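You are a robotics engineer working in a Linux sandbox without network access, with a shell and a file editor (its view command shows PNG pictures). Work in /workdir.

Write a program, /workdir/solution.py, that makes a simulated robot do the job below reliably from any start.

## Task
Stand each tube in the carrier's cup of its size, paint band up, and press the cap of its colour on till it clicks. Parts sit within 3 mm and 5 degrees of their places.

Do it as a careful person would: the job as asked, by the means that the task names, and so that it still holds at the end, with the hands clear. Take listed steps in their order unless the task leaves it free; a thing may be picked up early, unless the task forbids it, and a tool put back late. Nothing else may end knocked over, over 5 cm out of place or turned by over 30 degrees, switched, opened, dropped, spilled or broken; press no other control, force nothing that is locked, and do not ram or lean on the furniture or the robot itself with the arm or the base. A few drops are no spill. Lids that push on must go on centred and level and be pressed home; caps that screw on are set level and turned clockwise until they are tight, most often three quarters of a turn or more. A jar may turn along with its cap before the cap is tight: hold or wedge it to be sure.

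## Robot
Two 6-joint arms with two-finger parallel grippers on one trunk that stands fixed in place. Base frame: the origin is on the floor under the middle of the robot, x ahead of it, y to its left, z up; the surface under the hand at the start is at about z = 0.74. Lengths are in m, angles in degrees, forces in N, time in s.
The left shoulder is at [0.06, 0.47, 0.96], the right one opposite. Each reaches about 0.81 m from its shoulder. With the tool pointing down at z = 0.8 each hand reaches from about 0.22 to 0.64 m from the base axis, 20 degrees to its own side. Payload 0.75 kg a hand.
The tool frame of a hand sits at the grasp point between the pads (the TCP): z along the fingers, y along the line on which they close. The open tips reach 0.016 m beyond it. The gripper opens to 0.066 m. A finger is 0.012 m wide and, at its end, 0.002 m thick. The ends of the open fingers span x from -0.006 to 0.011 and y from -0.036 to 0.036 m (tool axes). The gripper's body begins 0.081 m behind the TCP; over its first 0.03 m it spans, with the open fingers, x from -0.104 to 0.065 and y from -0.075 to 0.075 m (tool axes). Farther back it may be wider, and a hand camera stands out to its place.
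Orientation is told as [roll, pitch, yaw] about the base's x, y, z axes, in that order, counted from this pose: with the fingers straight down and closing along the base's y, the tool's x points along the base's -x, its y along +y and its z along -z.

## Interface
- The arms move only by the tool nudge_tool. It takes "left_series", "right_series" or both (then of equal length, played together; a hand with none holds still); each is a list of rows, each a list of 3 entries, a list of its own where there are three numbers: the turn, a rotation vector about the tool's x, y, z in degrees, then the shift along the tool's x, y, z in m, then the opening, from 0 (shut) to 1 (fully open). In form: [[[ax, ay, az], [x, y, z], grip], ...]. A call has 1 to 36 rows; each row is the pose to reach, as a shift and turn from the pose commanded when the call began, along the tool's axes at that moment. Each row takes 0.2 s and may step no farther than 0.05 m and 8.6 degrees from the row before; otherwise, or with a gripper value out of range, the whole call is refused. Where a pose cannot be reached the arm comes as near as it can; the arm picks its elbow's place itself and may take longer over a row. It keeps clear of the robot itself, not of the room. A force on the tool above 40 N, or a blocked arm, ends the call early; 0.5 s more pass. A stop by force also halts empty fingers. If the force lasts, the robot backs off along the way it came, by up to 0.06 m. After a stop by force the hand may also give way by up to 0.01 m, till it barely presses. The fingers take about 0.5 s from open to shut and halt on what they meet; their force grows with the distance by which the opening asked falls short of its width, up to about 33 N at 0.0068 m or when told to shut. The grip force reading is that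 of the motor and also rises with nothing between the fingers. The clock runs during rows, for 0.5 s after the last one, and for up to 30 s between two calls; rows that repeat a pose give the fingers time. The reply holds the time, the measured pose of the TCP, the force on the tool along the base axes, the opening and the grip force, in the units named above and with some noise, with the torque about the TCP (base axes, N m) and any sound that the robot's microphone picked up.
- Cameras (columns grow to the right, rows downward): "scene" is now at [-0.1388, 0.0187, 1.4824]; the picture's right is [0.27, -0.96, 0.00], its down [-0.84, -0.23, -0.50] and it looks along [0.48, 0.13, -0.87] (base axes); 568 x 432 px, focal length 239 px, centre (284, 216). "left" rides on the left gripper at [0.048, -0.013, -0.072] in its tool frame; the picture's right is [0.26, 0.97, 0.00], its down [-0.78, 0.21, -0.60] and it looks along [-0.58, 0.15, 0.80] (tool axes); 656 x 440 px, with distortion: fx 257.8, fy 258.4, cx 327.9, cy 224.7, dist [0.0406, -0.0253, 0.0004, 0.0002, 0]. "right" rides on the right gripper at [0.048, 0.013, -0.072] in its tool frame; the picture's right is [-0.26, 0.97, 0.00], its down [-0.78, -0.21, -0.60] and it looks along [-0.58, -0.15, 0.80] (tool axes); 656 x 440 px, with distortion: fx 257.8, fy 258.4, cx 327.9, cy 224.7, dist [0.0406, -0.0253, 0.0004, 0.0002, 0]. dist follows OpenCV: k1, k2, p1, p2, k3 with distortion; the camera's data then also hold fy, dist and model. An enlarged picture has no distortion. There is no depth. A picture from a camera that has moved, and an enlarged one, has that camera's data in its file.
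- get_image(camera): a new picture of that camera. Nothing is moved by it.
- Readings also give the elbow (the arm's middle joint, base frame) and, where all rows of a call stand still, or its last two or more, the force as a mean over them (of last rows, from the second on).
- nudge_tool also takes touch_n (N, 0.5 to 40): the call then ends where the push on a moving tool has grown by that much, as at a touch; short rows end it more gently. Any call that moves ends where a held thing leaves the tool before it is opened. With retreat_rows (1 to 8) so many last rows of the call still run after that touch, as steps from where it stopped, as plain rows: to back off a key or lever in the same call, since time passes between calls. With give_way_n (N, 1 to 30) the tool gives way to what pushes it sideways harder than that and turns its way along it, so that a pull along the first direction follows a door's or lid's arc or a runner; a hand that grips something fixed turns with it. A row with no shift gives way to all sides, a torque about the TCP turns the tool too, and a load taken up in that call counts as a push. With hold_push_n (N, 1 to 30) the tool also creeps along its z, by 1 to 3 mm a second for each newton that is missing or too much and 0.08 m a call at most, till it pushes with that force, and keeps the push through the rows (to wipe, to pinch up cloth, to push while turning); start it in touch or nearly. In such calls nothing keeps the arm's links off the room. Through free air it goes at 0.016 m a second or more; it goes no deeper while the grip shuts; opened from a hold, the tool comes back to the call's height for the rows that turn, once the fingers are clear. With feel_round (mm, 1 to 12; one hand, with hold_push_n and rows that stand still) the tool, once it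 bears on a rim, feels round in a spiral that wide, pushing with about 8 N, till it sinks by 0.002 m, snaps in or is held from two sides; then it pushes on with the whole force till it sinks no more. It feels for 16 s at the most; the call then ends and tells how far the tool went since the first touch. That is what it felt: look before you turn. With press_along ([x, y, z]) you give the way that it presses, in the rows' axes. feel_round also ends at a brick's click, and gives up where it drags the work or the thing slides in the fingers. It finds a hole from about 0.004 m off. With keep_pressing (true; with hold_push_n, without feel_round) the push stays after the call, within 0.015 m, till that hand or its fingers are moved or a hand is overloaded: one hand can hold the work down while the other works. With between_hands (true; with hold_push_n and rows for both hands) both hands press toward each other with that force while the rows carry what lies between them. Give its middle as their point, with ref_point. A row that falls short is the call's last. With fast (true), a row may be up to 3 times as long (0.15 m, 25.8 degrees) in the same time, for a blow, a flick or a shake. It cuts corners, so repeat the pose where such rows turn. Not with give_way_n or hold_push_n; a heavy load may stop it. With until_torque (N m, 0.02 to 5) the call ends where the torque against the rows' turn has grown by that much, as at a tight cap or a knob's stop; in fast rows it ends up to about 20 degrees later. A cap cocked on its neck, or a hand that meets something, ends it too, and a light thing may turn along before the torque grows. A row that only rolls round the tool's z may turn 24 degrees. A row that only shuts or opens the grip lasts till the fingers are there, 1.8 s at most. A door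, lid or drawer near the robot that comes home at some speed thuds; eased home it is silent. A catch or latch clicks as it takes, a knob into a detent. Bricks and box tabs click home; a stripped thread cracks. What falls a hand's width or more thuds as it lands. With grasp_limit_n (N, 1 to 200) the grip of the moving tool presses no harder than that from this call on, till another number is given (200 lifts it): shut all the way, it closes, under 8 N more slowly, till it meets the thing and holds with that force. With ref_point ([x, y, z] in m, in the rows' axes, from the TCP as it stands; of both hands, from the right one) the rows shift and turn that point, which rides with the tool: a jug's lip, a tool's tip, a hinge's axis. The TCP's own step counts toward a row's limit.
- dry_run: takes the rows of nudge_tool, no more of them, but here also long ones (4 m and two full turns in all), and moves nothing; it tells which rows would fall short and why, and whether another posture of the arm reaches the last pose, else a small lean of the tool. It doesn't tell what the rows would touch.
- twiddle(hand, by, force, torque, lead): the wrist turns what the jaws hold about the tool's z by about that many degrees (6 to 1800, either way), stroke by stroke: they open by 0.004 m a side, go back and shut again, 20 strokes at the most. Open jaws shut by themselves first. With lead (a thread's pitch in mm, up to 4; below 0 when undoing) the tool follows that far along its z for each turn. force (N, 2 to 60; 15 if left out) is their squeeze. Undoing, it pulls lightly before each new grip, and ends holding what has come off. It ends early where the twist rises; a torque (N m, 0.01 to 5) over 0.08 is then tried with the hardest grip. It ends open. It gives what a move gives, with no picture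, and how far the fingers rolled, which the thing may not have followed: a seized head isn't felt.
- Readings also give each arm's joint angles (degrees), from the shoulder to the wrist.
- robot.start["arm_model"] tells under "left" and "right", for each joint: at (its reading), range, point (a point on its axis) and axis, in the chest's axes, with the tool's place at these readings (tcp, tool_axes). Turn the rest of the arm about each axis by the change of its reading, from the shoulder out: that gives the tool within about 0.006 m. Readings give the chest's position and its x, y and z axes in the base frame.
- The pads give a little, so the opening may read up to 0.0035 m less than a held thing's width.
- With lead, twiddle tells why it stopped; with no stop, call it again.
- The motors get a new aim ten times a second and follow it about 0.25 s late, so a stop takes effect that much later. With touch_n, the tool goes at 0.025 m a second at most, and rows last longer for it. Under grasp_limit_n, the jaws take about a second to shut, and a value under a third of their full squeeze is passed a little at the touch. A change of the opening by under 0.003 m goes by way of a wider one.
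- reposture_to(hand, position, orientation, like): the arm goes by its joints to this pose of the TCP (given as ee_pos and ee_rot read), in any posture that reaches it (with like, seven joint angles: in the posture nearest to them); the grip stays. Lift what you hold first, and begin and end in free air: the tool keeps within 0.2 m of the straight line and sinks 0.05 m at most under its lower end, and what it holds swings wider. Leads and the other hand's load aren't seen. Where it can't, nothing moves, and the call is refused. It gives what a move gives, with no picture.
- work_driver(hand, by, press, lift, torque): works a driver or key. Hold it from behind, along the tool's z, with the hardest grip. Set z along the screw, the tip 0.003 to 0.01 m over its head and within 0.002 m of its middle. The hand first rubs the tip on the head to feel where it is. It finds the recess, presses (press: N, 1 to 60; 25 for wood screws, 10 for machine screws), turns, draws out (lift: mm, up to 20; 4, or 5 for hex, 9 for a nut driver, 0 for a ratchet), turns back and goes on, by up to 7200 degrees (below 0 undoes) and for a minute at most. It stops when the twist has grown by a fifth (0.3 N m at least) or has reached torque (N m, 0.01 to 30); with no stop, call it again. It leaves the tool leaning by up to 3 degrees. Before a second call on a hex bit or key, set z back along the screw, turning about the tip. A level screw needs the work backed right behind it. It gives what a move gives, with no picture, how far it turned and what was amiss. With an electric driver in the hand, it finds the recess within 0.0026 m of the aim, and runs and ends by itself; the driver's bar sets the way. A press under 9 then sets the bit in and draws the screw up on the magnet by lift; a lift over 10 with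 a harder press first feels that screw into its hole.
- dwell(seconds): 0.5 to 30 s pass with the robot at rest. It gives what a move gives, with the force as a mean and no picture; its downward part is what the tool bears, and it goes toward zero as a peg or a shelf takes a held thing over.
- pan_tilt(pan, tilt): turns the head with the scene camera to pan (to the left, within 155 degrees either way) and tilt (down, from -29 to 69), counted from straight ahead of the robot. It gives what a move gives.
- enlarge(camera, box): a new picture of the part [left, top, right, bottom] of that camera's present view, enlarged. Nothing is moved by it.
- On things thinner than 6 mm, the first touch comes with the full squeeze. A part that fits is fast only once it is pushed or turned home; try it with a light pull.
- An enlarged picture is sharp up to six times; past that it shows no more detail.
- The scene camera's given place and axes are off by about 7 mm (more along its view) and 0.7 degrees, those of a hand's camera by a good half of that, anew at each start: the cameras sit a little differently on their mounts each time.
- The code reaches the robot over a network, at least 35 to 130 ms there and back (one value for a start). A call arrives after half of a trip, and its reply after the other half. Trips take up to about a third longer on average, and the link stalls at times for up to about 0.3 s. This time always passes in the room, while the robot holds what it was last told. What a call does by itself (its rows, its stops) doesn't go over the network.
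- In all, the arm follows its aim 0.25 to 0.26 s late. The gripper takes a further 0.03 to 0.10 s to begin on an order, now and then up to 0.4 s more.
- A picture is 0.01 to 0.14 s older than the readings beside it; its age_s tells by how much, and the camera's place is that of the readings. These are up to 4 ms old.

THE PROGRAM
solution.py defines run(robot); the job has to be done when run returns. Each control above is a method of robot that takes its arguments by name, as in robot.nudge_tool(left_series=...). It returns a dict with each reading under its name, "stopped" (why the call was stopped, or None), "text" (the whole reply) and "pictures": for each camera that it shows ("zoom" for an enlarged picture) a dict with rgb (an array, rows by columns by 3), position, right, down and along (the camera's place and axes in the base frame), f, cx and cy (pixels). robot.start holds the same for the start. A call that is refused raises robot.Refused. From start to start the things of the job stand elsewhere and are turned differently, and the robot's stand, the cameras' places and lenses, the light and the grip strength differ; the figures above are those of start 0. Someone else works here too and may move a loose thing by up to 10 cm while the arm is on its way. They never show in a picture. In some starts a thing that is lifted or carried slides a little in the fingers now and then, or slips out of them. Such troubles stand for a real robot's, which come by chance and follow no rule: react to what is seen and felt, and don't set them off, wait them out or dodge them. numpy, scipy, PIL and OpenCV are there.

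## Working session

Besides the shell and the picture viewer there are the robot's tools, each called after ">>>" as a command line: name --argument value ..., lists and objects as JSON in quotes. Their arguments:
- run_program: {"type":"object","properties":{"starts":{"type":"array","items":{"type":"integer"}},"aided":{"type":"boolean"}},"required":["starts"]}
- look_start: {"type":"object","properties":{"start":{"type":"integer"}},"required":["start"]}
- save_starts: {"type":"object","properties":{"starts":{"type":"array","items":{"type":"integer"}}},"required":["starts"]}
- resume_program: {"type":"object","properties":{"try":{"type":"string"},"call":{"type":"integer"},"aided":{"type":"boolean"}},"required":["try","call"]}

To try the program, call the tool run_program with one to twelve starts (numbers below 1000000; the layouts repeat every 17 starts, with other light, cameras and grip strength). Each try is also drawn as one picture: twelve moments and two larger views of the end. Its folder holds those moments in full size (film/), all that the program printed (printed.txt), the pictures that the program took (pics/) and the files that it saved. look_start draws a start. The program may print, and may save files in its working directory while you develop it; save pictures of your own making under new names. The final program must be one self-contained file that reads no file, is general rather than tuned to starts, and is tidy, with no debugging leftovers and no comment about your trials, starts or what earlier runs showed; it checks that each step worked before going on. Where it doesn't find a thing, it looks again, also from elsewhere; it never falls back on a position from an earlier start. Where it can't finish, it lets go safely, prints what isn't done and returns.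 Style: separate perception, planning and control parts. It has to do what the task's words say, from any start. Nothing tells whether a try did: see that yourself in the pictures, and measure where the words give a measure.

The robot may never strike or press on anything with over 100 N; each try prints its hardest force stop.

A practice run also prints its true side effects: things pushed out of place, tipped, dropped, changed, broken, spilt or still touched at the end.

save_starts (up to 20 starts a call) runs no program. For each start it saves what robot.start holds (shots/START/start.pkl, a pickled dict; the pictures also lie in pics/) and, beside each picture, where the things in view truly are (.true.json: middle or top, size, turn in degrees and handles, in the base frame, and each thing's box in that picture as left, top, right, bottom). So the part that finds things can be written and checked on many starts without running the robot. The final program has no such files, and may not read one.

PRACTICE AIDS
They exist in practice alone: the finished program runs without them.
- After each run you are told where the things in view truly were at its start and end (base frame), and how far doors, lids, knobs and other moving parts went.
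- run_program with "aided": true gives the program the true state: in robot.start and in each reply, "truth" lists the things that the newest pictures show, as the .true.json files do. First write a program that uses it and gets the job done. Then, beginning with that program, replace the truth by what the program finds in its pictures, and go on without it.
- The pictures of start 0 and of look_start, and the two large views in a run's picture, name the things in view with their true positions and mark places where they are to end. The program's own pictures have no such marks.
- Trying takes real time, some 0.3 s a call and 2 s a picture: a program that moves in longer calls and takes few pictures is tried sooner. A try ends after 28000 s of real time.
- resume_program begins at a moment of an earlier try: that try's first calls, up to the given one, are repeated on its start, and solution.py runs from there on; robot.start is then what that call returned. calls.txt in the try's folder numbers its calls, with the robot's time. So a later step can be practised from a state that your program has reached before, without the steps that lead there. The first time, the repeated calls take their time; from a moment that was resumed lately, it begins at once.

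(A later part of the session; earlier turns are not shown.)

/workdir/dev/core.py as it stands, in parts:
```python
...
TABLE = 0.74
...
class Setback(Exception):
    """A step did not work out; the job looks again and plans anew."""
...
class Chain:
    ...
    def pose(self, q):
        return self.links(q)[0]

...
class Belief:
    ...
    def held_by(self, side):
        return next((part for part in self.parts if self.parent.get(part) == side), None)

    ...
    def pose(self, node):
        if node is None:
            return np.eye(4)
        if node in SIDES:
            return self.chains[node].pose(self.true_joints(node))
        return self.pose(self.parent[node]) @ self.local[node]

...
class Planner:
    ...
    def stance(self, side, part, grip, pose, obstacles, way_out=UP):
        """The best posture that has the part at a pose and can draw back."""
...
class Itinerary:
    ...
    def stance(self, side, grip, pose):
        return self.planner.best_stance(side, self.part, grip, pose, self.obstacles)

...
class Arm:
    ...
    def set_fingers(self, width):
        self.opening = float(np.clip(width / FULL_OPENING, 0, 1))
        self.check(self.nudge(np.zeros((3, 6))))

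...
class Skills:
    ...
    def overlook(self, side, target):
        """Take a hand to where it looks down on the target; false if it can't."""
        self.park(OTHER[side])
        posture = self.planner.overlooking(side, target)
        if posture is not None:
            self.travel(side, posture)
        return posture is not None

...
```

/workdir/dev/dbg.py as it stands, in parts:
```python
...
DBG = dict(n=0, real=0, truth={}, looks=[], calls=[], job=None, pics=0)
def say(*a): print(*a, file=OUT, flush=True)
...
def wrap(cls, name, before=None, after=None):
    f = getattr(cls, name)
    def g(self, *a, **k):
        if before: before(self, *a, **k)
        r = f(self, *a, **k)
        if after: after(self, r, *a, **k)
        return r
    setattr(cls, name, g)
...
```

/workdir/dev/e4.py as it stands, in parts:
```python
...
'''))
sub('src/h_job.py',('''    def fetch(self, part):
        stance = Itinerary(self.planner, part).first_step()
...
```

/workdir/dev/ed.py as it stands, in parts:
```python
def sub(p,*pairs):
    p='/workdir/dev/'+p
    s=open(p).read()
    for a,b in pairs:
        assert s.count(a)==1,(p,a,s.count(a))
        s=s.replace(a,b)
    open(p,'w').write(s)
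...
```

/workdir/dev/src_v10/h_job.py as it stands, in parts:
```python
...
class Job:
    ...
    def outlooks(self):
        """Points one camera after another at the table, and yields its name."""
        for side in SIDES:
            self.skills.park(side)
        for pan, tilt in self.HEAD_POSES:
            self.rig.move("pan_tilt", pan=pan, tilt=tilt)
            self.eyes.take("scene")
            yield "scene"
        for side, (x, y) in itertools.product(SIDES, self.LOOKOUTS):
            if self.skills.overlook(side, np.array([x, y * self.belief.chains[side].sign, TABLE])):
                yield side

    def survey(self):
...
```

```bash
cd /workdir/dev; cat src/e_plan.py
```

```text
# --------------------------------------------------------------------------
# Planning
# --------------------------------------------------------------------------

Stance = namedtuple("Stance", "cost side grip q")
NO_STANCE = Stance(np.inf, None, None, None)


def cheapest(options):
    return min(options, key=lambda option: option.cost, default=NO_STANCE)


def possible(stance, deed):
    if stance.cost == np.inf:
        raise Setback("there is no way to " + deed)
    return stance


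def dearer(stance, extra):
    return stance._replace(cost=stance.cost + extra)


def grip_pose(slant, height, depth):
    """A part's pose in the tool frame.

    The fingers are slanted from its axis, meet it so high above its middle,
    and hold it so far beyond the tool's centre point.
    """
    axes = tool_axes(0, slant).T
    return pose_of((PAD_X, 0, depth) - height * axes[:, 2], axes)


def grip_height(grip):
    return inverse(grip)[2, 3]


def usual_grips(part, pose=pose_of(UP), height=0.01):
    """The grips worth trying for a part that lies at a pose, with their costs."""
    if isinstance(part, Tube):
        depth = max(0.002, TABLE + 0.02 - pose[2, 3])
        return [(abs(slant - 72) / 15, grip_pose(slant * DEG, height, depth))
                for slant in (58, 65, 72, 80, 90)]
    lean = lean_of(pose) / DEG
    slants = ((0, 15, 30, 40, 48, 55) if lean < 45 else
              (45, 55, 70, 90) if lean < 135 else (138, 144, 150))
    return [(abs(slant - 30) / 30, grip_pose(slant * DEG, 0.002 * np.sign(90 - slant), 0.009))
            for slant in slants]


def odd_grips(part, pose, heights=(-0.04, -0.02, 0, 0.02, 0.04)):
    """Grips that only serve to fetch a part from an awkward place."""
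    if isinstance(part, Tube):
        depth = max(0.002, TABLE + 0.02 - pose[2, 3])
    else:
        depth, heights = 0.009, (0,)
    return [(100 * abs(height) + abs(slant - 90) / 30, grip_pose(way * slant * DEG, height, depth))
            for slant in (35, 45, 60, 75, 90, 105, 120, 135, 145)
            for way in (1, -1) for height in heights]


def opening_for(part):
    return min(2 * part.radius + 0.02, FULL_OPENING)


class Planner:
    """Chooses grips, postures and paths; postures are true joint angles."""

    LIFT = 0.06
    LEAST_GAP = 0.004
    TRAVEL_GAP = 0.03
    ROOM = np.array([[0.0, -0.75, TABLE], [0.83, 0.75, 1.4]])

    def __init__(self, belief, carrier):
        self.belief, self.chains, self.carrier = belief, belief.chains, carrier
        self.unlucky = {side: np.zeros((0, 6)) for side in SIDES}

    # Single postures

    def obstacles(self, layout, without=()):
        kept = {part: pose for part, pose in layout.items()
                if part not in without and self.belief.parent.get(part) not in SIDES}
        return solids(kept, self.belief.fixtures + [DECK])

    def margin(self, side, q):
        return self.chains[side].margin(q - self.belief.errors[side][0])

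    def strain(self, side, q):
        """How awkward a posture is: near a stop, straight, or like one that failed."""
        margin, wrist, elbow = self.margin(side, q) / DEG, abs(q[4]) / DEG, q[2] / DEG
        if margin < 2 or wrist < 10 or elbow < 22:
            return np.inf
        return (max(0, 12 - margin) ** 2 / 50 + max(0, 28 - wrist) ** 2 / 120
                + max(0, 70 - elbow) ** 2 / 700 + 0.25 * abs(q[3]) + 0.05 * abs(q[5])
                + np.sum(np.exp(-(length(self.unlucky[side] - q) / (25 * DEG)) ** 2)))

    def avoid(self, side):
        self.unlucky[side] = np.vstack([self.unlucky[side], self.belief.true_joints(side)])

    def follow(self, side, q, tool):
        """The posture for a tool pose near a given one, if there is such."""
        near = [posture + np.round((q - posture) / (2 * np.pi)) * 2 * np.pi
                for posture in self.chains[side].postures(tool)]
        best = min(near, key=lambda posture: length(posture - q), default=None)
        if best is None or self.margin(side, best) < 0 or np.max(np.abs(best - q)) > 45 * DEG:
            return None
        return best

    def gap(self, side, q, opening, obstacles):
        fingers, body = self.chains[side].balls(q, opening)
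        above_table = min(np.min(body[:, 2] - body[:, 3]),
                          np.min(fingers[:, 2] - fingers[:, 3]) + 0.02) - TABLE
        return min(obstacles.gap(np.vstack([fingers, body])), above_table)

    def stance(self, side, part, grip, pose, obstacles, way_out=UP):
        """The best posture that has the part at a pose and can draw back."""
        tool, options = pose @ inverse(grip), []
        drawn_back = shifted(tool, self.LIFT * way_out)
        eye = carry(tool, self.belief.local["camera", side][:3, 3]) + 0.01 * way_out
        for q in self.chains[side].postures(tool):
            roll = abs(q[3] - self.belief.joints[side][3])
            cost = self.strain(side, q) + 0.12 * roll * self.dangles(side)
            back = self.follow(side, q, drawn_back) if cost < np.inf else None
            if back is None:
                continue
            gap = min(self.gap(side, posture, opening_for(part), obstacles)
                      for posture in (q, (q + back) / 2, back))
            if gap > self.LEAST_GAP:
                cost += 0.3 * min(self.strain(side, back), 5) + 4 * max(0, 1 - gap / 0.025) ** 2
                cost += 6 * obstacles.hide(eye, box_around(pose[:3, 3], 0.008), 0).mean()
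                options.append(Stance(cost, side, grip, q))
        return cheapest(options)

    def best_stance(self, side, part, grip, pose, obstacles):
        """The best stance among the ways round the part's axis."""
        if abs(pose[2, 2]) > 0.7:
            spins = [(0, angle) for angle in np.arange(0, 360, 10) * DEG]
        else:
            down = np.arctan2(-pose[2, 1], -pose[2, 0]) - np.arctan2(grip[2, 1], grip[2, 0])
            spins = [((roll / 12) ** 2, down + roll * DEG) for roll in range(-30, 31, 10)]
        return cheapest(dearer(self.stance(side, part, grip, spun(pose, angle), obstacles), extra)
                        for extra, angle in spins)

    # Moving a part

    def placing(self, side, part, grip, layout):
        obstacles = self.obstacles(layout, (part, part.mate) if isinstance(part, Cap) else (part,))
        return self.best_stance(side, part, grip, part.home(layout), obstacles)

    def pushing(self, cap, layout):
        """A stance with the shut fingertips just over a cap that sits on its tube."""
        options = []
        for side, slant in itertools.product(SIDES, np.array([0, 15, 30, 45, 60]) * DEG):
            grip = grip_pose(slant, cap.half + 0.003 + 0.0085 * np.sin(slant), 0.016)
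            options.append(dearer(self.placing(side, cap, grip, layout), 3 * slant))
        return cheapest(options)

    def order(self, caps, failures):
        """The order in which finished tubes are least in the way of the rest.

        A part that keeps failing is left for later, where that shuts nothing in.
        """
        layout, row = self.belief.layout(), list(self.carrier.cups)

        def neighbours(cap, others):
            return frozenset(other for other in others
                             if abs(row.index(other.colour) - row.index(cap.colour)) == 1)

        def effort(part, later):
            return min([100] + [extra + self.placing(side, part, grip, later).cost
                                for side in SIDES for extra, grip in usual_grips(part)])

        @functools.lru_cache(None)
        def cost_of(cap, done):
            later = dict(layout)
            for finished in done | {cap}:
                for part in (finished.mate, finished):
                    later[part] = part.home(later)
            return effort(cap.mate, later) + effort(cap, later)

        return min(itertools.permutations(caps), key=lambda order: sum(
            cost_of(cap, neighbours(cap, order[:i]))
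            - 5 * i * ((failures[cap] + failures[cap.mate]) // 3) for i, cap in enumerate(order)))

    def meeting(self, tube, giver, giving_grip, taking_grip):
        """Stances for the giving and the taking hand, with the tube upright, if any."""
        obstacles, options = self.obstacles(self.belief.layout()), []
        for x, turn, spread in itertools.product((0.36, 0.44), (-20, 0, 20), (50, 65, 80)):
            stances = []
            for side, grip in ((giver, giving_grip), (OTHER[giver], taking_grip)):
                heading = rotation(0, 0, (turn - self.chains[side].sign * spread) * DEG)
                fingers = inverse(grip)[:3, 2]
                pose = spun(pose_of((x, 0, 1.0), heading), -np.arctan2(fingers[1], fingers[0]))
                way_out = -pose[:3, :3] @ fingers
                stances.append(self.stance(side, tube, grip, pose, obstacles, way_out))
            options.append((sum(stance.cost for stance in stances) + (80 - spread) / 30, stances))
        for cost, stances in sorted(options, key=lambda option: option[0]):
            if cost < np.inf and self.LEAST_GAP < ball_gap(*(
                    np.vstack(self.chains[stance.side].balls(stance.q, opening_for(tube)))
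                    for stance in stances)):
                return stances
        return None

    # Looking and travelling

    def viewpoint(self, side, target, bearing, rise, distance, roll):
        """The postures that show a target in the free part of the hand's picture."""
        sight = tool_axes(bearing, np.pi / 2 - rise)[:, 2]
        axes = rotation(*sight * roll) @ tool_axes(bearing, np.pi / 2 - rise - 16 * DEG)
        eye = target - distance * sight
        tool = pose_of(eye - axes @ self.chains[side].camera[:3, 3], axes)
        return eye, [q for q in self.chains[side].postures(tool) if self.strain(side, q) < np.inf]

    def bearing(self, side, target):
        return np.arctan2(*(target - self.chains[side].shoulder)[1::-1])

    def calibration_postures(self, side, target):
        """A few very different postures from which the hand sees the target."""
        obstacles, postures = self.obstacles(self.belief.layout()), []
        for turn, rise, roll in ((0, 70, 0), (0, 65, 70), (35, 35, 0), (-35, 35, 0), (0, 65, -70)):
            for distance in (0.27, 0.31, 0.36, 0.42):
                _, options = self.viewpoint(side, target, self.bearing(side, target) + turn * DEG,
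                                            rise * DEG, distance, roll * DEG)
                options = [q for q in options if self.gap(side, q, FULL_OPENING, obstacles) > 0.055]
                if options:
                    postures.append(min(options, key=lambda q: self.strain(side, q)))
                    break
        return postures

    def overlooking(self, side, target):
        """A posture from which the hand looks steeply down on the target, if any."""
        obstacles = self.obstacles(self.belief.layout())
        for rise, distance, turn in itertools.product(
                (70, 55, 42, 95), (0.32, 0.38, 0.45), (0, 30, -30)):
            eye, options = self.viewpoint(side, target, self.bearing(side, target) + turn * DEG,
                                          rise * DEG, distance, 0)
            if Cylinders(DECK).hide(eye, target[None], 0)[0]:
                continue
            for q in sorted(options, key=lambda q: self.strain(side, q)):
                high = self.chains[side].pose(q)[2, 3] > TABLE + 0.19
                if high and self.gap(side, q, FULL_OPENING, obstacles) > 0.055:
                    return q
        return None

    def waiting(self, part, stance):
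        """A posture above a stance, with the part clear of any tube that stands."""
        tool, home = self.chains[stance.side].pose(stance.q), part.home(self.belief.layout())
        tops = [pose[2, 3] + other.half for other, pose in self.belief.layout().items()
                if self.belief.parent[other] in self.belief.parts]
        least = part.depth + 0.035
        highest = max([top + 0.015 - (home[2, 3] - part.half) for top in tops] + [least])
        posture = stance.q
        for rise in np.linspace(0, highest, 7):
            above = self.follow(stance.side, posture, shifted(tool, rise * UP))
            if above is None or np.max(np.abs(above - posture)) > 25 * DEG:
                if rise <= least:
                    raise Setback("there is no way to wait above the " + part.mate.name)
                break
            posture = above
        return posture

    def watching(self, side, points, worker):
        """A posture that shows the points from across the working hand's way."""
        other, target = OTHER[side], points.mean(axis=0)
        obstacles = self.obstacles(self.belief.layout())
        standing = self.obstacles(self.belief.layout(), (self.carrier,))
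        at_work = np.vstack(self.chains[other].balls(worker, FULL_OPENING))
        swept = np.vstack([at_work, at_work + (0, 0, 0.04, 0), self.belief.arm_balls(other)])
        across = self.chains[other].pose(worker)[:3, 1]
        options = []
        for turn, rise, distance, roll in itertools.product(
                np.arange(-90, 91, 15), (25, 38, 50), (0.24, 0.3, 0.38, 0.46), (0, -50, 50)):
            bearing = self.bearing(side, target) + turn * DEG
            eye, postures = self.viewpoint(side, target, bearing, rise * DEG, distance, roll * DEG)
            if postures:
                blocked = balls_hide(at_work, eye, points) | standing.hide(eye, points, 0.004)
                cost = (10 * blocked.mean() + 6 * distance + abs(rise - 35) / 30
                        + 2 * (1 - abs(across[:2] @ (np.cos(bearing), np.sin(bearing)))))
                options += [Stance(cost + 0.5 * self.strain(side, q), side, None, q)
                            for q in postures]
        for option in sorted(options, key=lambda option: option.cost):
            balls = np.vstack(self.chains[side].balls(option.q, FULL_OPENING))
            room = min(self.gap(side, option.q, FULL_OPENING, obstacles), ball_gap(balls, swept))
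            if room > 0.04:
                return option.q
        return None

    def dangles(self, side):
        """Whether the hand's load hangs so far below the grip that it must stay upright."""
        held = self.belief.held_by(side)
        return held is not None and grip_height(self.belief.local[held]) > 0.025

    def parked(self, side):
        chain = self.chains[side]
        place = chain.shoulder + (0.24, 0.08 * chain.sign, 0.06)
        posture = chain.postures(pose_of(place, tool_axes(self.bearing(side, place), 0)))[0]
        if self.dangles(side):
            axis = self.belief.local[self.belief.held_by(side)][:3, 2]
            posture[4] -= np.clip(np.arctan2(-axis[0], -axis[2]), 0, np.pi / 2)
        return posture

    def travel_gap(self, side):
        """A function that tells how much room a posture leaves the arm and its load."""
        belief, chain = self.belief, self.chains[side]
        obstacles, other = self.obstacles(belief.layout()), belief.arm_balls(OTHER[side])
        held, foreign = belief.held_by(side), belief.held_by(OTHER[side])
        load = carry_balls(belief.local[held], held.balls()) if held else np.zeros((0, 4))
        if foreign:
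            other = np.vstack([other, carry_balls(belief.pose(foreign), foreign.balls())])

        def gap(q):
            tool = chain.pose(q)
            balls = np.vstack(chain.balls(q, belief.openings[side]) + (carry_balls(tool, load),))
            walls = min(np.min(tool[:3, 3] - self.ROOM[0]), np.min(self.ROOM[1] - tool[:3, 3]))
            return min(obstacles.gap(balls), ball_gap(balls, other), walls,
                       np.min(balls[:, 2] - balls[:, 3]) - TABLE)

        return gap

    def route(self, side, goal):
        """Postures to pass through, in straight lines of the joints, to the goal.

        A tighter way is taken only where there is no roomy one.
        """
        chain, start, gap = self.chains[side], self.belief.true_joints(side), self.travel_gap(side)
        ends = [(chain.pose(q)[:3, 3], gap(q) - 0.003) for q in (start, goal)]

        def needed(q, squeeze):
            place = chain.pose(q)[:3, 3]
            roomy = min([self.TRAVEL_GAP]
                        + [room + 0.1 * length(place - end) for end, room in ends])
            return min(roomy, max(roomy - squeeze, self.LEAST_GAP))

        def clear(path, squeeze):
            for a, b in zip(path, path[1:]):
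                count = int(np.max(np.abs(b - a)) / (3 * DEG)) + 2
                if any(gap(q) < needed(q, squeeze) for q in np.linspace(a, b, count)):
                    return False
            return True

        def raised(q, rise):
            above = self.follow(side, q, shifted(chain.pose(q), rise * UP)) if rise else None
            return [] if above is None else [above]

        def paths():
            rises = sorted(itertools.product((0, 0.05, 0.1, 0.15), repeat=2), key=sum)
            legs = [([start] + raised(start, first), raised(goal, last) + [goal])
                    for first, last in rises]
            for head, tail in legs:
                yield head + tail
            random = np.random.default_rng(0)
            for head, tail in 20 * legs:
                detour = random.normal((0, -0.35, 0, 0, 0, 0), (0.25, 0.2, 0.25, 0.4, 0.4, 0.4))
                detour = np.clip((start + goal) / 2 + detour, chain.low + 0.1, chain.high - 0.1)
                yield head + [detour] + tail

        for squeeze, path in itertools.product((0, 0.012), paths()):
            if clear(path, squeeze):
                return path[1:]
        raise Setback("there is no free way for the %s arm" % side)


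def remembered(method):
    """Lets a method work out its result only once for the same arguments."""
    @functools.wraps(method)
    def recall(self, *arguments):
        key = (method,) + tuple(np.asarray(argument).tobytes() for argument in arguments)
        if key not in self.results:
            self.results[key] = method(self, *arguments)
        return self.results[key]

    return recall


class Itinerary:
    """Chooses how a part gets home: straight, through the other hand or by way of the table.

    The cost of a stance includes that of the steps which have to follow it.
    """

    EASY, DETOUR = 8, 5
    GRIPS_APART = 0.04

    def __init__(self, planner, part):
        self.planner, self.part, self.layout = planner, part, planner.belief.layout()
        self.obstacles, self.results = planner.obstacles(self.layout, (part,)), {}

    @remembered
    def stance(self, side, grip, pose):
        return self.planner.best_stance(side, self.part, grip, pose, self.obstacles)

    @remembered
    def placing(self, side, grip):
        return self.planner.placing(side, self.part, grip, self.layout)

    @remembered
    def taking_over(self, giver, grip):
        """The other hand's stance at a tube's home, with a grip beside the giver's.

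        A tube that is held near its foot would swing over when raised upright.
        """
        tube, held_at = self.part, grip_height(grip)
        if not isinstance(tube, Tube) or held_at < -0.025:
            return NO_STANCE
        stances = [dearer(self.placing(OTHER[giver], other), extra + self.DETOUR)
                   for height in (held_at + self.GRIPS_APART, held_at - self.GRIPS_APART)
                   if -0.01 < height < tube.half - 0.012
                   for extra, other in usual_grips(tube, height=height)]
        for stance in sorted(stances, key=lambda stance: stance.cost):
            if stance.cost < np.inf and self.planner.meeting(tube, giver, grip, stance.grip):
                return stance
        return NO_STANCE

    @remembered
    def rests(self, upright):
        """Poses in which the part can rest on the table, the roomy and central ones first."""
        part = self.part
        height = (part.half if upright else
                  max(part.radius, 0.017) if isinstance(part, Tube) else part.radius)
        spots = itertools.product(np.arange(0.28, 0.65, 0.06), np.arange(-0.36, 0.37, 0.06),
                                  [TABLE + height])
        poses = ([pose_of(spot) for spot in spots] if upright else
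                 [lying(spot, turn) for spot in spots for turn in np.arange(0, 360, 45) * DEG])
        rooms = [self.obstacles.gap(carry_balls(pose, part.balls())) for pose in poses]
        ranks = np.argsort([0.3 * length(pose[:2, 3] - (0.42, 0)) - min(room, 0.1)
                            for pose, room in zip(poses, rooms)])
        return [poses[i] for i in ranks if rooms[i] > 0.04][:30 if upright else 200]

    def setting_down(self, side, grip):
        """The best of the first few stances that put the part where it can be gripped anew.

        A cap is stood on its rim if the hand then clears the table.
        """
        upright = isinstance(self.part, Cap) and -grip[2, 2] > np.cos(62 * DEG)
        stances = ((self.stance(side, grip, rest), rest) for rest in self.rests(upright))
        options = (dearer(stance, self.usual_picking(rest).cost)
                   for stance, rest in stances if stance.cost < self.EASY)
        options = (option for option in options if option.cost < np.inf)
        return dearer(cheapest(itertools.islice(options, 6 if upright else 24)), self.DETOUR)

    def putting_away(self, side, grip):
        """A stance that puts the part down anyhow.

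        A cap rolls easily, so it is stood on an end if it can be; a tube may be let down askew.
        """
        def tipped(rest, angle):
            end = pose_of(np.sign(angle) * self.part.half * UP)
            return rest @ end @ pose_of(axes=rotation(0, angle, 0)) @ inverse(end)

        if isinstance(self.part, Cap):
            options = [(0, pose) for rest in self.rests(True) for pose in (rest, overturned(rest))]
            options += [(20, rest) for rest in self.rests(False)]
        else:
            options = [(abs(angle) / 2, tipped(rest, angle * DEG))
                       for rest in self.rests(False) for angle in range(-60, 61, 20)]
        return cheapest(dearer(self.stance(side, grip, pose), extra) for extra, pose in options)

    def passing_on(self, side, grip):
        taking = self.taking_over(side, grip)
        return taking if taking.cost < np.inf else self.setting_down(side, grip)

    def picking(self, pose, grips, onward, least=0):
        """The best stance for picking the part, given what each grip costs later on."""
        best = NO_STANCE
        stances = [dearer(self.stance(side, grip, pose), extra)
                   for side in SIDES for extra, grip in grips]
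        for stance in sorted(stances, key=lambda stance: stance.cost):
            if stance.cost + least < best.cost:
                best = cheapest([best, dearer(stance, onward(stance.side, stance.grip).cost)])
        return best

    def picking_or(self, pose, detour):
        """Pick the part to place it at once or, where that is hard, to make a detour."""
        best = self.picking(pose, usual_grips(self.part, pose), self.placing)
        if best.cost <= self.EASY:
            return best
        low_grips = usual_grips(self.part, pose, height=-0.006)
        return cheapest([best, self.picking(pose, low_grips, detour, self.DETOUR)])

    @remembered
    def usual_picking(self, pose):
        return self.picking_or(pose, self.taking_over)

    def first_step(self, way=(0, 0, 0)):
        """The stance in which to pick the part where it lies, or so far from there."""
        pose = shifted(self.layout[self.part], way)
        best = self.picking_or(pose, self.passing_on)
        if best.cost == np.inf:
            best = self.picking(pose, odd_grips(self.part, pose), self.next_step)
        return best

    def drawing(self, way, side, grip):
        """The stance at the part as it lies, if the hand can go along the way from there."""
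        tool = self.planner.chains[side].pose(self.stance(side, grip, self.layout[self.part]).q)
        return self.planner.stance(side, self.part, grip, tool @ grip, self.obstacles,
                                   way / Planner.LIFT)

    def pulling(self):
        """A stance at a lying tube's end, and a way along its axis to where it can be picked."""
        tube, pose = self.part, self.layout[self.part]
        ends = (1, -1) if isinstance(tube, Tube) and abs(pose[2, 2]) < 0.15 else ()
        for distance, end in itertools.product((0.1, 0.07, 0.04), ends):
            tip = carry(pose, end * tube.half * UP)
            way = end * distance * pose[:3, 2] * (1, 1, 0)
            if self.obstacles.gap(rod(tip + way / 2, tip + way, tube.radius, tube.radius)) > 0.02:
                stance = self.picking(pose, odd_grips(tube, pose, [end * (tube.half - 0.01)]),
                                      functools.partial(self.drawing, way))
                if stance.cost < np.inf and self.first_step(way).cost < np.inf:
                    return stance, way
        return NO_STANCE, None

    def next_step(self, side, grip):
        """The stance to which a held part goes next."""
        direct = self.placing(side, grip)
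        if direct.cost <= self.EASY:
            return direct
        return cheapest([direct, self.passing_on(side, grip)])
```

```bash
cd /workdir/dev; for r in $(grep -l "left the tool" ../runs/*/out.txt); do echo $r; grep -n "^[0-9]* \[\|left the tool\|MOVED" $r | grep -B1 -A0 "STOP.*left the tool" | cut -c1-100; done
```

```text
../runs/024_start37/out.txt
1324:1331 [1221s cpu 117] back_off right
1325:   ## STOP 1332 nudge_tool stopped in row 1 (right hand): the held thing left the tool; the com
../runs/025_start37/out.txt
634:686 [552s cpu 65] hover left red cap 
649:   ## STOP 708 reposture_to stopped (left hand): the held thing left the tool; the commanded pos
../runs/026_start40/out.txt
208:288 [235s cpu 42] take_places blue tube 
209:   ## STOP 291 reposture_to stopped (left hand): the held thing left the tool; the commanded pos
../runs/027_start47/out.txt
109:122 [152s cpu 22] take_places green tube 
110:   ## STOP 125 reposture_to stopped (left hand): the held thing left the tool; the commanded pos
../runs/027_start53/out.txt
330:429 [510s cpu 32] take_places blue tube 
331:   ## STOP 433 reposture_to stopped (left hand): the held thing left the tool; the commanded pos
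../runs/028_start45/out.txt
515:722 [943s cpu 39] take_places green tube 
516:   ## STOP 723 reposture_to stopped (right hand): the held thing left the tool; the commanded po
../runs/032_start89/out.txt
103:159 [181s cpu 17] take_places green tube 
105:   ## STOP 168 reposture_to stopped (right hand): the held thing left the tool; the commanded po
../runs/036_start113/out.txt
193:275 [303s cpu 39] take_places blue tube 
194:   ## STOP 284 reposture_to stopped (right hand): the held thing left the tool; the commanded po
../runs/039_start123/out.txt
95:155 [779s cpu 76] take_places green tube 
97:   ## STOP 163 reposture_to stopped (right hand): the held thing left the tool; the commanded pos
--
405:602 [1370s cpu 109] take_places red tube 
406:   ## STOP 612 reposture_to stopped (right hand): the held thing left the tool; the commanded po
../runs/041_start127/out.txt
352:472 [567s cpu 42] take_places blue tube 
353:   ## STOP 477 reposture_to stopped (left hand): the held thing left the tool; the commanded pos
--
489:635 [816s cpu 73] take_places blue tube 
491:   ## STOP 638 reposture_to stopped (left hand): the held thing left the tool; the commanded pos
../runs/041_start157/out.txt
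232:318 [405s cpu 40] hand_over left blue tube 
233:   ## STOP 324 reposture_to stopped (left hand): the held thing left the tool; the commanded pos
../runs/042_start127/out.txt
35:40 [26s cpu 5] take_places blue tube 
37:   ## STOP 44 reposture_to stopped (left hand): the held thing left the tool; the commanded pose 
../runs/043_start170/out.txt
199:227 [257s cpu 83] set_down blue tube 
202:   ## STOP 233 reposture_to stopped (left hand): the held thing left the tool; the commanded pos
../runs/044_start175/out.txt
116:145 [160s cpu 47] take_places green tube 
117:   ## STOP 148 reposture_to stopped (left hand): the held thing left the tool; the commanded pos
../runs/046_start178/out.txt
140:222 [252s cpu 36] back_off left
141:   ## STOP 223 nudge_tool stopped in row 1 (left hand): the held thing left the tool; the comman
../runs/047_start195/out.txt
130:202 [233s cpu 34] take_places yellow tube 
132:   ## STOP 210 reposture_to stopped (right hand): the held thing left the tool; the commanded po
--
566:790 [991s cpu 141] overlook left 
567:   ## STOP 791 reposture_to stopped (left hand): the held thing left the tool; the commanded pos
```

```bash
cd /workdir/dev; cat src/f_control.py
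```

```text
# --------------------------------------------------------------------------
# Control
# --------------------------------------------------------------------------

class Rig:
    """The link to the robot; it passes readings on to the arms and counts clicks."""

    def __init__(self, robot, belief):
        self.robot, self.at_rest, self.clicks = robot, True, 0
        self.arms = {side: Arm(self, belief, side) for side in SIDES}
        self.read(robot.start)

    def read(self, reply):
        for arm in self.arms.values():
            arm.read(reply)

    def call(self, name, **arguments):
        try:
            reply = getattr(self.robot, name)(**arguments)
        except self.robot.Refused as refusal:
            raise Setback("%s was refused: %s" % (name, refusal)) from refusal
        self.clicks += any(word in str(reply.get("heard")) for word in ("snap", "click"))
        return reply

    def move(self, name, **arguments):
        reply = self.call(name, **arguments)
        self.at_rest = False
        self.read(reply)
        return reply

    def come_to_rest(self):
        if not self.at_rest:
            self.move("dwell", seconds=0.8)
            self.at_rest = True

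    def picture(self, camera, box=None):
        if box is None:
            return self.call("get_image", camera=camera)["pictures"][camera]
        return self.call("enlarge", camera=camera, box=box)["pictures"]["zoom"]


class Arm:
    """Drives one arm.  A joint sags under gravity and sticks within a band
    of its aim, so the aim is set that far ahead; what is left over is learnt
    from step to step, for each way that the joint turns.
    """

    SAG = np.array([0, 0.166, 0.16, 0.48, 0.48, 0]) * DEG
    STICK = np.array([0.28, 0.10, 0.22, 0.12, 0.12, 0.2]) * DEG
    STICK_PER_TORQUE = np.array([0, 0.083, 0.035, 0, 0, 0]) * DEG
    NEGLIGIBLE = np.array([0.06, 0.08, 0.1, 0.2, 0.15, 0.3]) * DEG
    RUN_UP = np.array([0.8, 1.0, 1.2, 1.2, 1.2, 1.2]) * DEG
    LONGEST_STRIDE = 24 * DEG

    def __init__(self, rig, belief, side):
        self.rig, self.belief, self.side = rig, belief, side
        self.chain = belief.chains[side]
        self.q, self.aim, self.width = None, None, FULL_OPENING
        self.trims, self.opening, self.stopped = np.zeros((2, 6)), 1.0, False

    def read(self, reply):
        """The joint angles, refined by the finer reading of the tool's pose."""
        q = np.delete(reply[self.side + "_joint angles"], 2) * DEG
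        tool = self.chain.pose(q)
        weights = np.array([10, 10, 10, 1, 1, 1.0])
        rows = weights[:, None] * (adjoint(inverse(tool)) @ self.chain.jacobian(q))
        miss = weights * to_twist(inverse(tool) @ read_pose(reply, self.side))
        self.q = q + np.linalg.solve(rows.T @ rows + np.eye(6), rows.T @ miss)
        self.width = reply[self.side + "_gripper_width"]
        self.belief.take_reading(self.side, self.q, self.width)

    def send(self, aim):
        """Aim the joints; close to the other hand, only the tool can be aimed."""
        aim = np.clip(aim, self.chain.low + 0.2 * DEG, self.chain.high - 0.2 * DEG)
        tool = self.chain.pose(aim)
        angles = Rotation.from_matrix(tool[:3, :3] @ FINGERS_DOWN).as_euler("xyz", degrees=True)
        try:
            reply = self.rig.move("reposture_to", hand=self.side, position=tool[:3, 3].tolist(),
                                  orientation=angles.tolist(),
                                  like=np.insert(aim / DEG, 2, 0.0).tolist())
        except Setback:
            start = self.resting_aim() if self.aim is None else self.aim
            count = min(int(np.max(np.abs(aim - start)) / (1.5 * DEG)) + 2, 36)
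            back = inverse(self.chain.pose(start))
            reply = self.nudge([to_twist(back @ self.chain.pose(q))
                                for q in np.linspace(start, aim, count + 1)[1:]])
        self.aim = aim
        self.check(reply)

    def nudge(self, twists, **options):
        series = [[(twist[3:] / DEG).tolist(), twist[:3].tolist(), self.opening]
                  for twist in twists]
        return self.rig.move("nudge_tool", **{self.side + "_series": series}, **options)

    def check(self, reply):
        self.stopped = bool(reply["stopped"])
        if self.stopped:
            self.aim = None
            raise Setback("the %s arm was stopped: %s" % (self.side, reply["stopped"]))

    def play(self, q):
        """The middle and the half width of the band in which the joints stick."""
        torques = self.belief.torques(self.side, q)
        return -self.SAG * torques, self.STICK + self.STICK_PER_TORQUE * np.abs(torques)

    def step(self, posture, settle=False):
        """One move toward a true posture; joints that are there are left in their band."""
        goal = posture - self.belief.joint_error(self.side, posture)
        change = goal - self.q
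        way = (change > 0).astype(int), np.arange(6)
        sag, band = self.play(goal)
        urge = np.minimum(np.abs(change) / self.NEGLIGIBLE, 1)
        self.send(goal + sag + urge * band * np.sign(change)
                  + urge * self.trims[way] + (1 - urge) * self.trims.mean(axis=0))
        if settle:
            self.rig.come_to_rest()
        if length(change) > 15 * DEG:
            self.trims *= 0.5
        else:
            telling = settle | (np.abs(change) > self.RUN_UP / 2)
            self.trims[way] += 0.6 * telling * (goal - self.q)
            self.trims = np.clip(self.trims, -0.8 * DEG, 0.8 * DEG)

    def run_up(self, start, posture):
        """Come to a posture with all joints well under way, so that they stick alike each time."""
        change = posture - start
        self.step(posture - np.copysign(np.maximum(np.abs(change), self.RUN_UP), change))
        self.step(posture, settle=True)

    def go_on(self, change):
        """Go on the way of the run-up, with the aim just as far ahead."""
        self.send(self.aim + change)

    def travel(self, path):
        start = self.belief.true_joints(self.side)
        for goal in path:
            count = int(np.max(np.abs(goal - start)) / self.LONGEST_STRIDE) + 1
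            for posture in np.linspace(start, goal, count + 1)[1:]:
                self.step(posture)
            start = goal

    def resting_aim(self):
        return self.q + self.play(self.q)[0]

    def relax(self):
        """Stop pushing: aim at where the arm is."""
        self.send(self.resting_aim())

    def set_fingers(self, width):
        self.opening = float(np.clip(width / FULL_OPENING, 0, 1))
        self.check(self.nudge(np.zeros((3, 6))))

    def press_down(self, force):
        down = -UP @ self.belief.pose(self.side)[:3, :3]
        self.nudge(np.zeros((8, 6)), hold_push_n=force, press_along=down.tolist())
        self.aim = None
```

```bash
cd /workdir/dev; sed -n 515,600p ../runs/047_start195/out.txt | cut -c1-190; sed -n 650,690p ../runs/047_start195/out.txt | cut -c1-190
```

```text
     718 left green tube found n 132 share 0.98 sur 0.4 innov [0.1  0.14 0.02] err [-1.79  1.33  0.18] tilt 90/89.9
718 [831s cpu 108] advance green tube
718 [831s cpu 108] deliver left green tube
718 [831s cpu 108] stand green tube 
718 [831s cpu 108] mate green tube 
718 [831s cpu 108] take_places green tube 
     728 left green tube found n 134 share 0.81 sur 0.4 innov [-0.18  0.13 -0.14] err [-3.24 -0.45  1.18] tilt 1/0.6
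     729 right carrier found n 284 share 0.90 sur 0.6 innov [ 0.06  0.06 -0.21] err [-2.89 -0.54  0.58] tilt 0/0.1
     730 scene carrier found n 306 share 0.85 sur 0.8 innov [-0.03 -0.    0.07] err [-2.88 -0.55  0.58] tilt 0/0.1
     730 scene green tube found n 41 share 1.00 sur 0.8 innov [-0.35  0.47 -1.  ] err [-3.69  0.06  0.18] tilt 1/0.8
   => offset [ -0.96   2.39 105.57] sd [0.4  0.51 0.59] lean 0.8 local [12.51  0.06  2.68] slant 71.6 F [-0.4, -0.4, -1.2] w 32.4
732 [847s cpu 109] hover left green tube 
      runup 735 miss [ 7.15 -1.59 16.86] dq [ 0.01  2.94 -0.18 -0.56 -2.74  0.67] q [ 48.08  34.34 108.15   7.37 -34.32  -4.57]
      poor 736 left green tube seen 0.57 share 0.28 surprise 0.7
      poor 736 left green tube seen 0.58 share 0.30 surprise 2.3
     736 left green tube missing WIDE n 128 share 0.30 sur 2.3 innov [ 0.56 -1.38  6.85] err [ 1.68 -5.26 26.42] tilt 5/2.7
     737 right carrier found n 272 share 0.85 sur 2.1 innov [ 0.3  -0.03 -0.57] err [-2.98 -0.47  0.58] tilt 0/0.1
      poor 737 right green tube seen 0.39 share 0.07 surprise 0.9
     737 right green tube hidden n 90 share 0.07 sur 0.9 innov [ 0.66 -0.17  0.23] err [ 1.66 -5.26 26.43] tilt 5/2.7
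     738 scene carrier found n 209 share 0.81 sur 0.8 innov [-0.22 -0.01  0.24] err [-2.99 -0.48  0.58] tilt 0/0.1
      poor 738 scene green tube seen 0.73 share 0.19 surprise 0.6
     738 scene green tube hidden n 205 share 0.19 sur 0.6 innov [-0.09  0.   -0.24] err [ 1.65 -5.27 26.42] tilt 5/2.7
738 [855s cpu 109] note green tube the green tube isn't seen where it was
738 [855s cpu 109] take_stock
738 [855s cpu 109] back_off left
743 [890s cpu 120] back_off right
743 [890s cpu 120] survey
     753 scene carrier found n 376 share 0.80 sur 1.1 innov [-1.6  -2.09  0.73] err [-2.94 -0.5   0.58] tilt 0/0.1
      poor 754 scene yellow tube seen 1.00 share 0.50 surprise 1.3
      poor 754 scene yellow tube seen 1.00 share 0.51 surprise 0.7
     754 scene yellow tube missing WIDE n 188 share 0.51 sur 0.7 innov [-4.22 -1.57  1.33] err [272.71 525.    -2.49] tilt 90/90.0
   search yellow tube False  
     757 scene red tube found n 79 share 0.92 sur 0.8 innov [-0.15 -0.34  0.08] err [-4.11 -0.61  0.3 ] tilt 0/0.2
     753 scene blue tube found n 108 share 0.85 sur 1.2 innov [-0.    0.38 -0.33] err [-3.99  0.3   0.22] tilt 0/0.2
     753 scene yellow cap found n 58 share 0.91 sur 1.5 innov [-0.25  0.77 -0.46] err [-4.97 -0.99  0.41] tilt 0/0.3
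     757 scene red cap found n 66 share 0.94 sur 0.3 innov [-0.14 -0.05  0.14] err [-3.64 -0.86  0.18] tilt 0/0.1
     753 scene blue cap found n 73 share 0.89 sur 0.4 innov [-0.    0.1  -0.08] err [-3.74 -0.02  0.03] tilt 0/0.1
     758 scene green cap found n 82 share 0.98 sur 0.5 innov [0.03 0.21 0.13] err [-4.    0.61 -0.14] tilt 0/0.1
   search yellow tube False  
   search yellow tube False  
770 [924s cpu 122] overlook left 
   search yellow tube False  
775 [942s cpu 132] overlook left 
   search yellow tube False  
778 [959s cpu 136] overlook left 
   search yellow tube False  
782 [969s cpu 136] overlook left 
   search yellow tube False  
787 [982s cpu 141] overlook left 
   ## heard 789 thud
   search yellow tube False  
790 [991s cpu 141] overlook left 
   ## STOP 791 reposture_to stopped (left hand): the held thing left the tool; the commanded pose is now the measured one
791 [992s cpu 141] note  the left arm was stopped: stopped (left hand): the held thing left the tool; the commanded pose is now the measured one
791 [992s cpu 141] take_stock
791 [992s cpu 141] back_off left
794 [995s cpu 141] back_off right
794 [995s cpu 141] survey
     800 scene carrier found n 377 share 0.82 sur 0.9 innov [-1.19  0.02  1.24] err [-2.88 -0.9   0.57] tilt 0/0.1
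   search yellow tube False  
     803 scene red tube found n 78 share 0.91 sur 0.5 innov [ 0.4  -0.04 -0.53] err [-3.99 -0.91  0.33] tilt 0/0.2
     800 scene blue tube found n 108 share 0.84 sur 0.3 innov [ 0.05 -0.01 -0.15] err [-3.93 -0.12  0.22] tilt 0/0.1
   search green tube True [364.57 519.67 753.7 ] err [ 1.57  5.67 -4.3 ] tilt 90/89.7
     805 scene green tube found n 236 share 0.90 sur 0.9 innov [ 1.09  1.15 -1.61] err [ 2.23  6.58 -5.33] tilt 90/89.6
     800 scene yellow cap found n 58 share 0.95 sur 0.7 innov [-0.16  0.12 -0.11] err [-5.01 -0.99  0.48] tilt 0/0.4
     803 scene red cap found n 66 share 0.92 sur 0.3 innov [-0.16 -0.02  0.19] err [-3.66 -0.91  0.21] tilt 0/0.1
     800 scene blue cap found n 73 share 0.89 sur 0.1 innov [-0.07  0.07  0.09] err [-3.79 -0.08  0.05] tilt 0/0.1
     806 scene green cap found n 82 share 0.90 sur 0.4 innov [-0.19  0.09  0.2 ] err [-3.99  0.66 -0.13] tilt 0/0.1
   search yellow tube False  
   search yellow tube False  
818 [1014s cpu 144] overlook left 
   search yellow tube False  
823 [1024s cpu 149] overlook left 
   search yellow tube False  
826 [1034s cpu 153] overlook left 
   search yellow tube False  
830 [1041s cpu 155] overlook left 
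   search yellow tube True [742.34 417.47 767.85] err [263.34 519.47  17.85] tilt 90/96.0
     835 left yellow tube found n 143 share 0.71 sur 1.1 innov [-6.43 -0.03  3.76] err [256.64 520.15  22.2 ] tilt 90/94.9
835 [1049s cpu 158] advance green tube
835 [1049s cpu 158] fetch green tube
835 [1049s cpu 158] pick green tube 
835 [1049s cpu 158] grasp green tube  
      poor 841 left green tube seen 0.91 share 0.64 surprise 2.4
     841 left green tube found WIDE n 212 share 0.74 sur 0.9 innov [-2.22 -6.08 -0.19] err [ 0.44  0.15 -5.88] tilt 90/89.0
      step 842 miss [0.26 0.38 0.59] turn [ 0.09 -0.21 -0.  ] F [0.8, 0.0, 2.0]
   => offset [  0.09  -0.23 -34.77] sd [0.16 0.18 0.24] lean 0.3 local [15.84 -0.07  3.99] slant 71.1 F [-2.4, 1.5, -0.5] w 32.1
891 [1112s cpu 161] let_go left green tube carrier  
     896 left green tube found n 86 share 0.88 sur 0.7 innov [ 0.18 -0.29 -0.14] err [-3.89  0.69  0.62] tilt 0/0.2
     897 scene green tube found n 29 share 1.00 sur 1.4 innov [-0.48 -0.23 -0.16] err [-4.29  0.48  0.44] tilt 0/0.2
897 [1116s cpu 161] advance green cap
897 [1116s cpu 161] fetch green cap
897 [1117s cpu 162] pick green cap 
900 [1120s cpu 162] grasp green cap  
     911 left green cap found n 82 share 0.98 sur 1.2 innov [ 1.03  2.44 -0.78] err [-3.92  0.56 -0.13] tilt 0/0.1
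   ## MOVED 912 green cap [0.313, 0.025, 0.75] -> [0.302, 0.042, 0.751] 60.0 0
      step 912 miss [-0.51  0.06  0.38] turn [ 0.26  0.16 -0.18] F [0.0, -0.5, 1.7]
   ## MOVED 913 green cap [0.302, 0.042, 0.751] -> [0.259, 0.106, 0.75] 64.0 0
      poor 914 left green cap seen 1.00 share 0.00 surprise 0.0
      poor 914 left green cap seen 1.00 share 0.00 surprise 0.0
     914 left green cap missing WIDE n 82 share 0.00 sur 0.0 innov [0. 0. 0.] err [ 50.08 -80.44  -0.13] tilt 0/0.1
   search green cap True [255.28 107.06 750.23] err [-3.72  1.06  0.23] tilt 0/0.1
     915 left green cap found n 82 share 0.89 sur 0.5 innov [ 0.01  0.24 -0.17] err [-3.78  1.11  0.21] tilt 0/0.2
915 [1135s cpu 162] note green cap the green cap isn't seen where it was
915 [1135s cpu 162] take_stock
915 [1135s cpu 162] back_off left
915 [1135s cpu 162] back_off right
915 [1135s cpu 162] survey
     924 scene carrier found n 308 share 0.80 sur 0.8 innov [-0.93 -1.51 -0.1 ] err [-2.79 -0.93  0.62] tilt 0/0.1
      poor 925 scene yellow tube seen 1.00 share 0.52 surprise 1.9
      poor 925 scene yellow tube seen 1.00 share 0.52 surprise 1.2
     925 scene yellow tube missing WIDE n 188 share 0.52 sur 1.2 innov [-8.39 -4.22  5.56] err [256.95 522.07  22.68] tilt 90/95.0
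   search yellow tube False  
     928 scene red tube found n 78 share 0.87 sur 0.2 innov [ 0.12  0.01 -0.18] err [-3.9  -0.95  0.39] tilt 0/0.3
     924 scene blue tube found n 94 share 0.84 sur 0.2 innov [ 0.04  0.   -0.06] err [-3.85 -0.17  0.29] tilt 0/0.1
     924 scene green tube found n 217 share 0.89 sur 1.5 innov [-0.09 -0.2  -0.34] err [-4.49  0.49  0.43] tilt 0/0.2
     924 scene yellow cap found n 58 share 0.93 sur 0.6 innov [ 0.44  0.13 -0.62] err [-4.96 -0.97  0.52] tilt 0/0.4
     928 scene red cap found n 66 share 0.98 sur 0.3 innov [-0.12 -0.05  0.14] err [-3.63 -1.    0.21] tilt 0/0.2
     924 scene blue cap found n 73 share 0.89 sur 0.2 innov [-0.05  0.06  0.08] err [-3.72 -0.16  0.07] tilt 0/0.1
     929 scene green cap found n 82 share 0.98 sur 0.8 innov [-0.15  0.59  0.07] err [-3.88  1.58  0.16] tilt 0/0.2
   search yellow tube False  
   search yellow tube False  
941 [1157s cpu 164] overlook left 
   search yellow tube False  
946 [1169s cpu 171] overlook left 
   search yellow tube False  
949 [1182s cpu 177] overlook left 
```

```bash
cd /workdir/dev; cat > e21.py <<'EOF'
from ed import *
sub('src/h_job.py',
('''            if self.skills.overlook(side, np.array([x, y * self.belief.chains[side].sign, TABLE])):
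                yield side
''','''            target = np.array([x, y * self.belief.chains[side].sign, TABLE])
            if not self.belief.held_by(side) and self.skills.overlook(side, target):
                yield side
'''))
EOF
python3 e21.py
cat > drop2.py <<'EOF'

# practice only: let each tube fall once, somewhere on its way
DROP = dict(count=None, done=set())
def _fresh(self, r, robot):
    DBG['limit'] = 18
    DROP.update(count=None, done=set(), rnd=np.random.default_rng(int(abs(robot.start['left_ee_pos'][0]) * 1e4) + int(robot.start['pictures']['scene']['f'] * 100)))
wrap(Job, '__init__', after=_fresh)
def _arm(self, part, stance):
    if isinstance(part, Tube) and part.name not in DROP['done']:
        DROP.update(count=int(DROP['rnd'].integers(1, 8)), side=stance.side); DROP['done'].add(part.name)
wrap(Skills, 'take_places', before=_arm)
def _disarm(self, *a): DROP['count'] = None
wrap(Skills, 'enter', before=_disarm)
def _sent(self, r, aim):
    if DROP['count'] is not None and self.side == DROP['side']:
        DROP['count'] -= 1
        if DROP['count'] <= 0 and self.belief.held_by(self.side):
            DROP['count'] = None
            say('   ## DROP', DBG['n'], self.belief.held_by(self.side).name, self.belief.pose(self.belief.held_by(self.side))[:3, 3].round(3) * 1000)
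            self.set_fingers(self.width + 0.006); self.set_fingers(0); self.stopped = True
            raise Setback('practice drop')
wrap(Arm, 'send', after=_sent)
EOF
python3 build.py drop2.py
```

```text
(no output)
```

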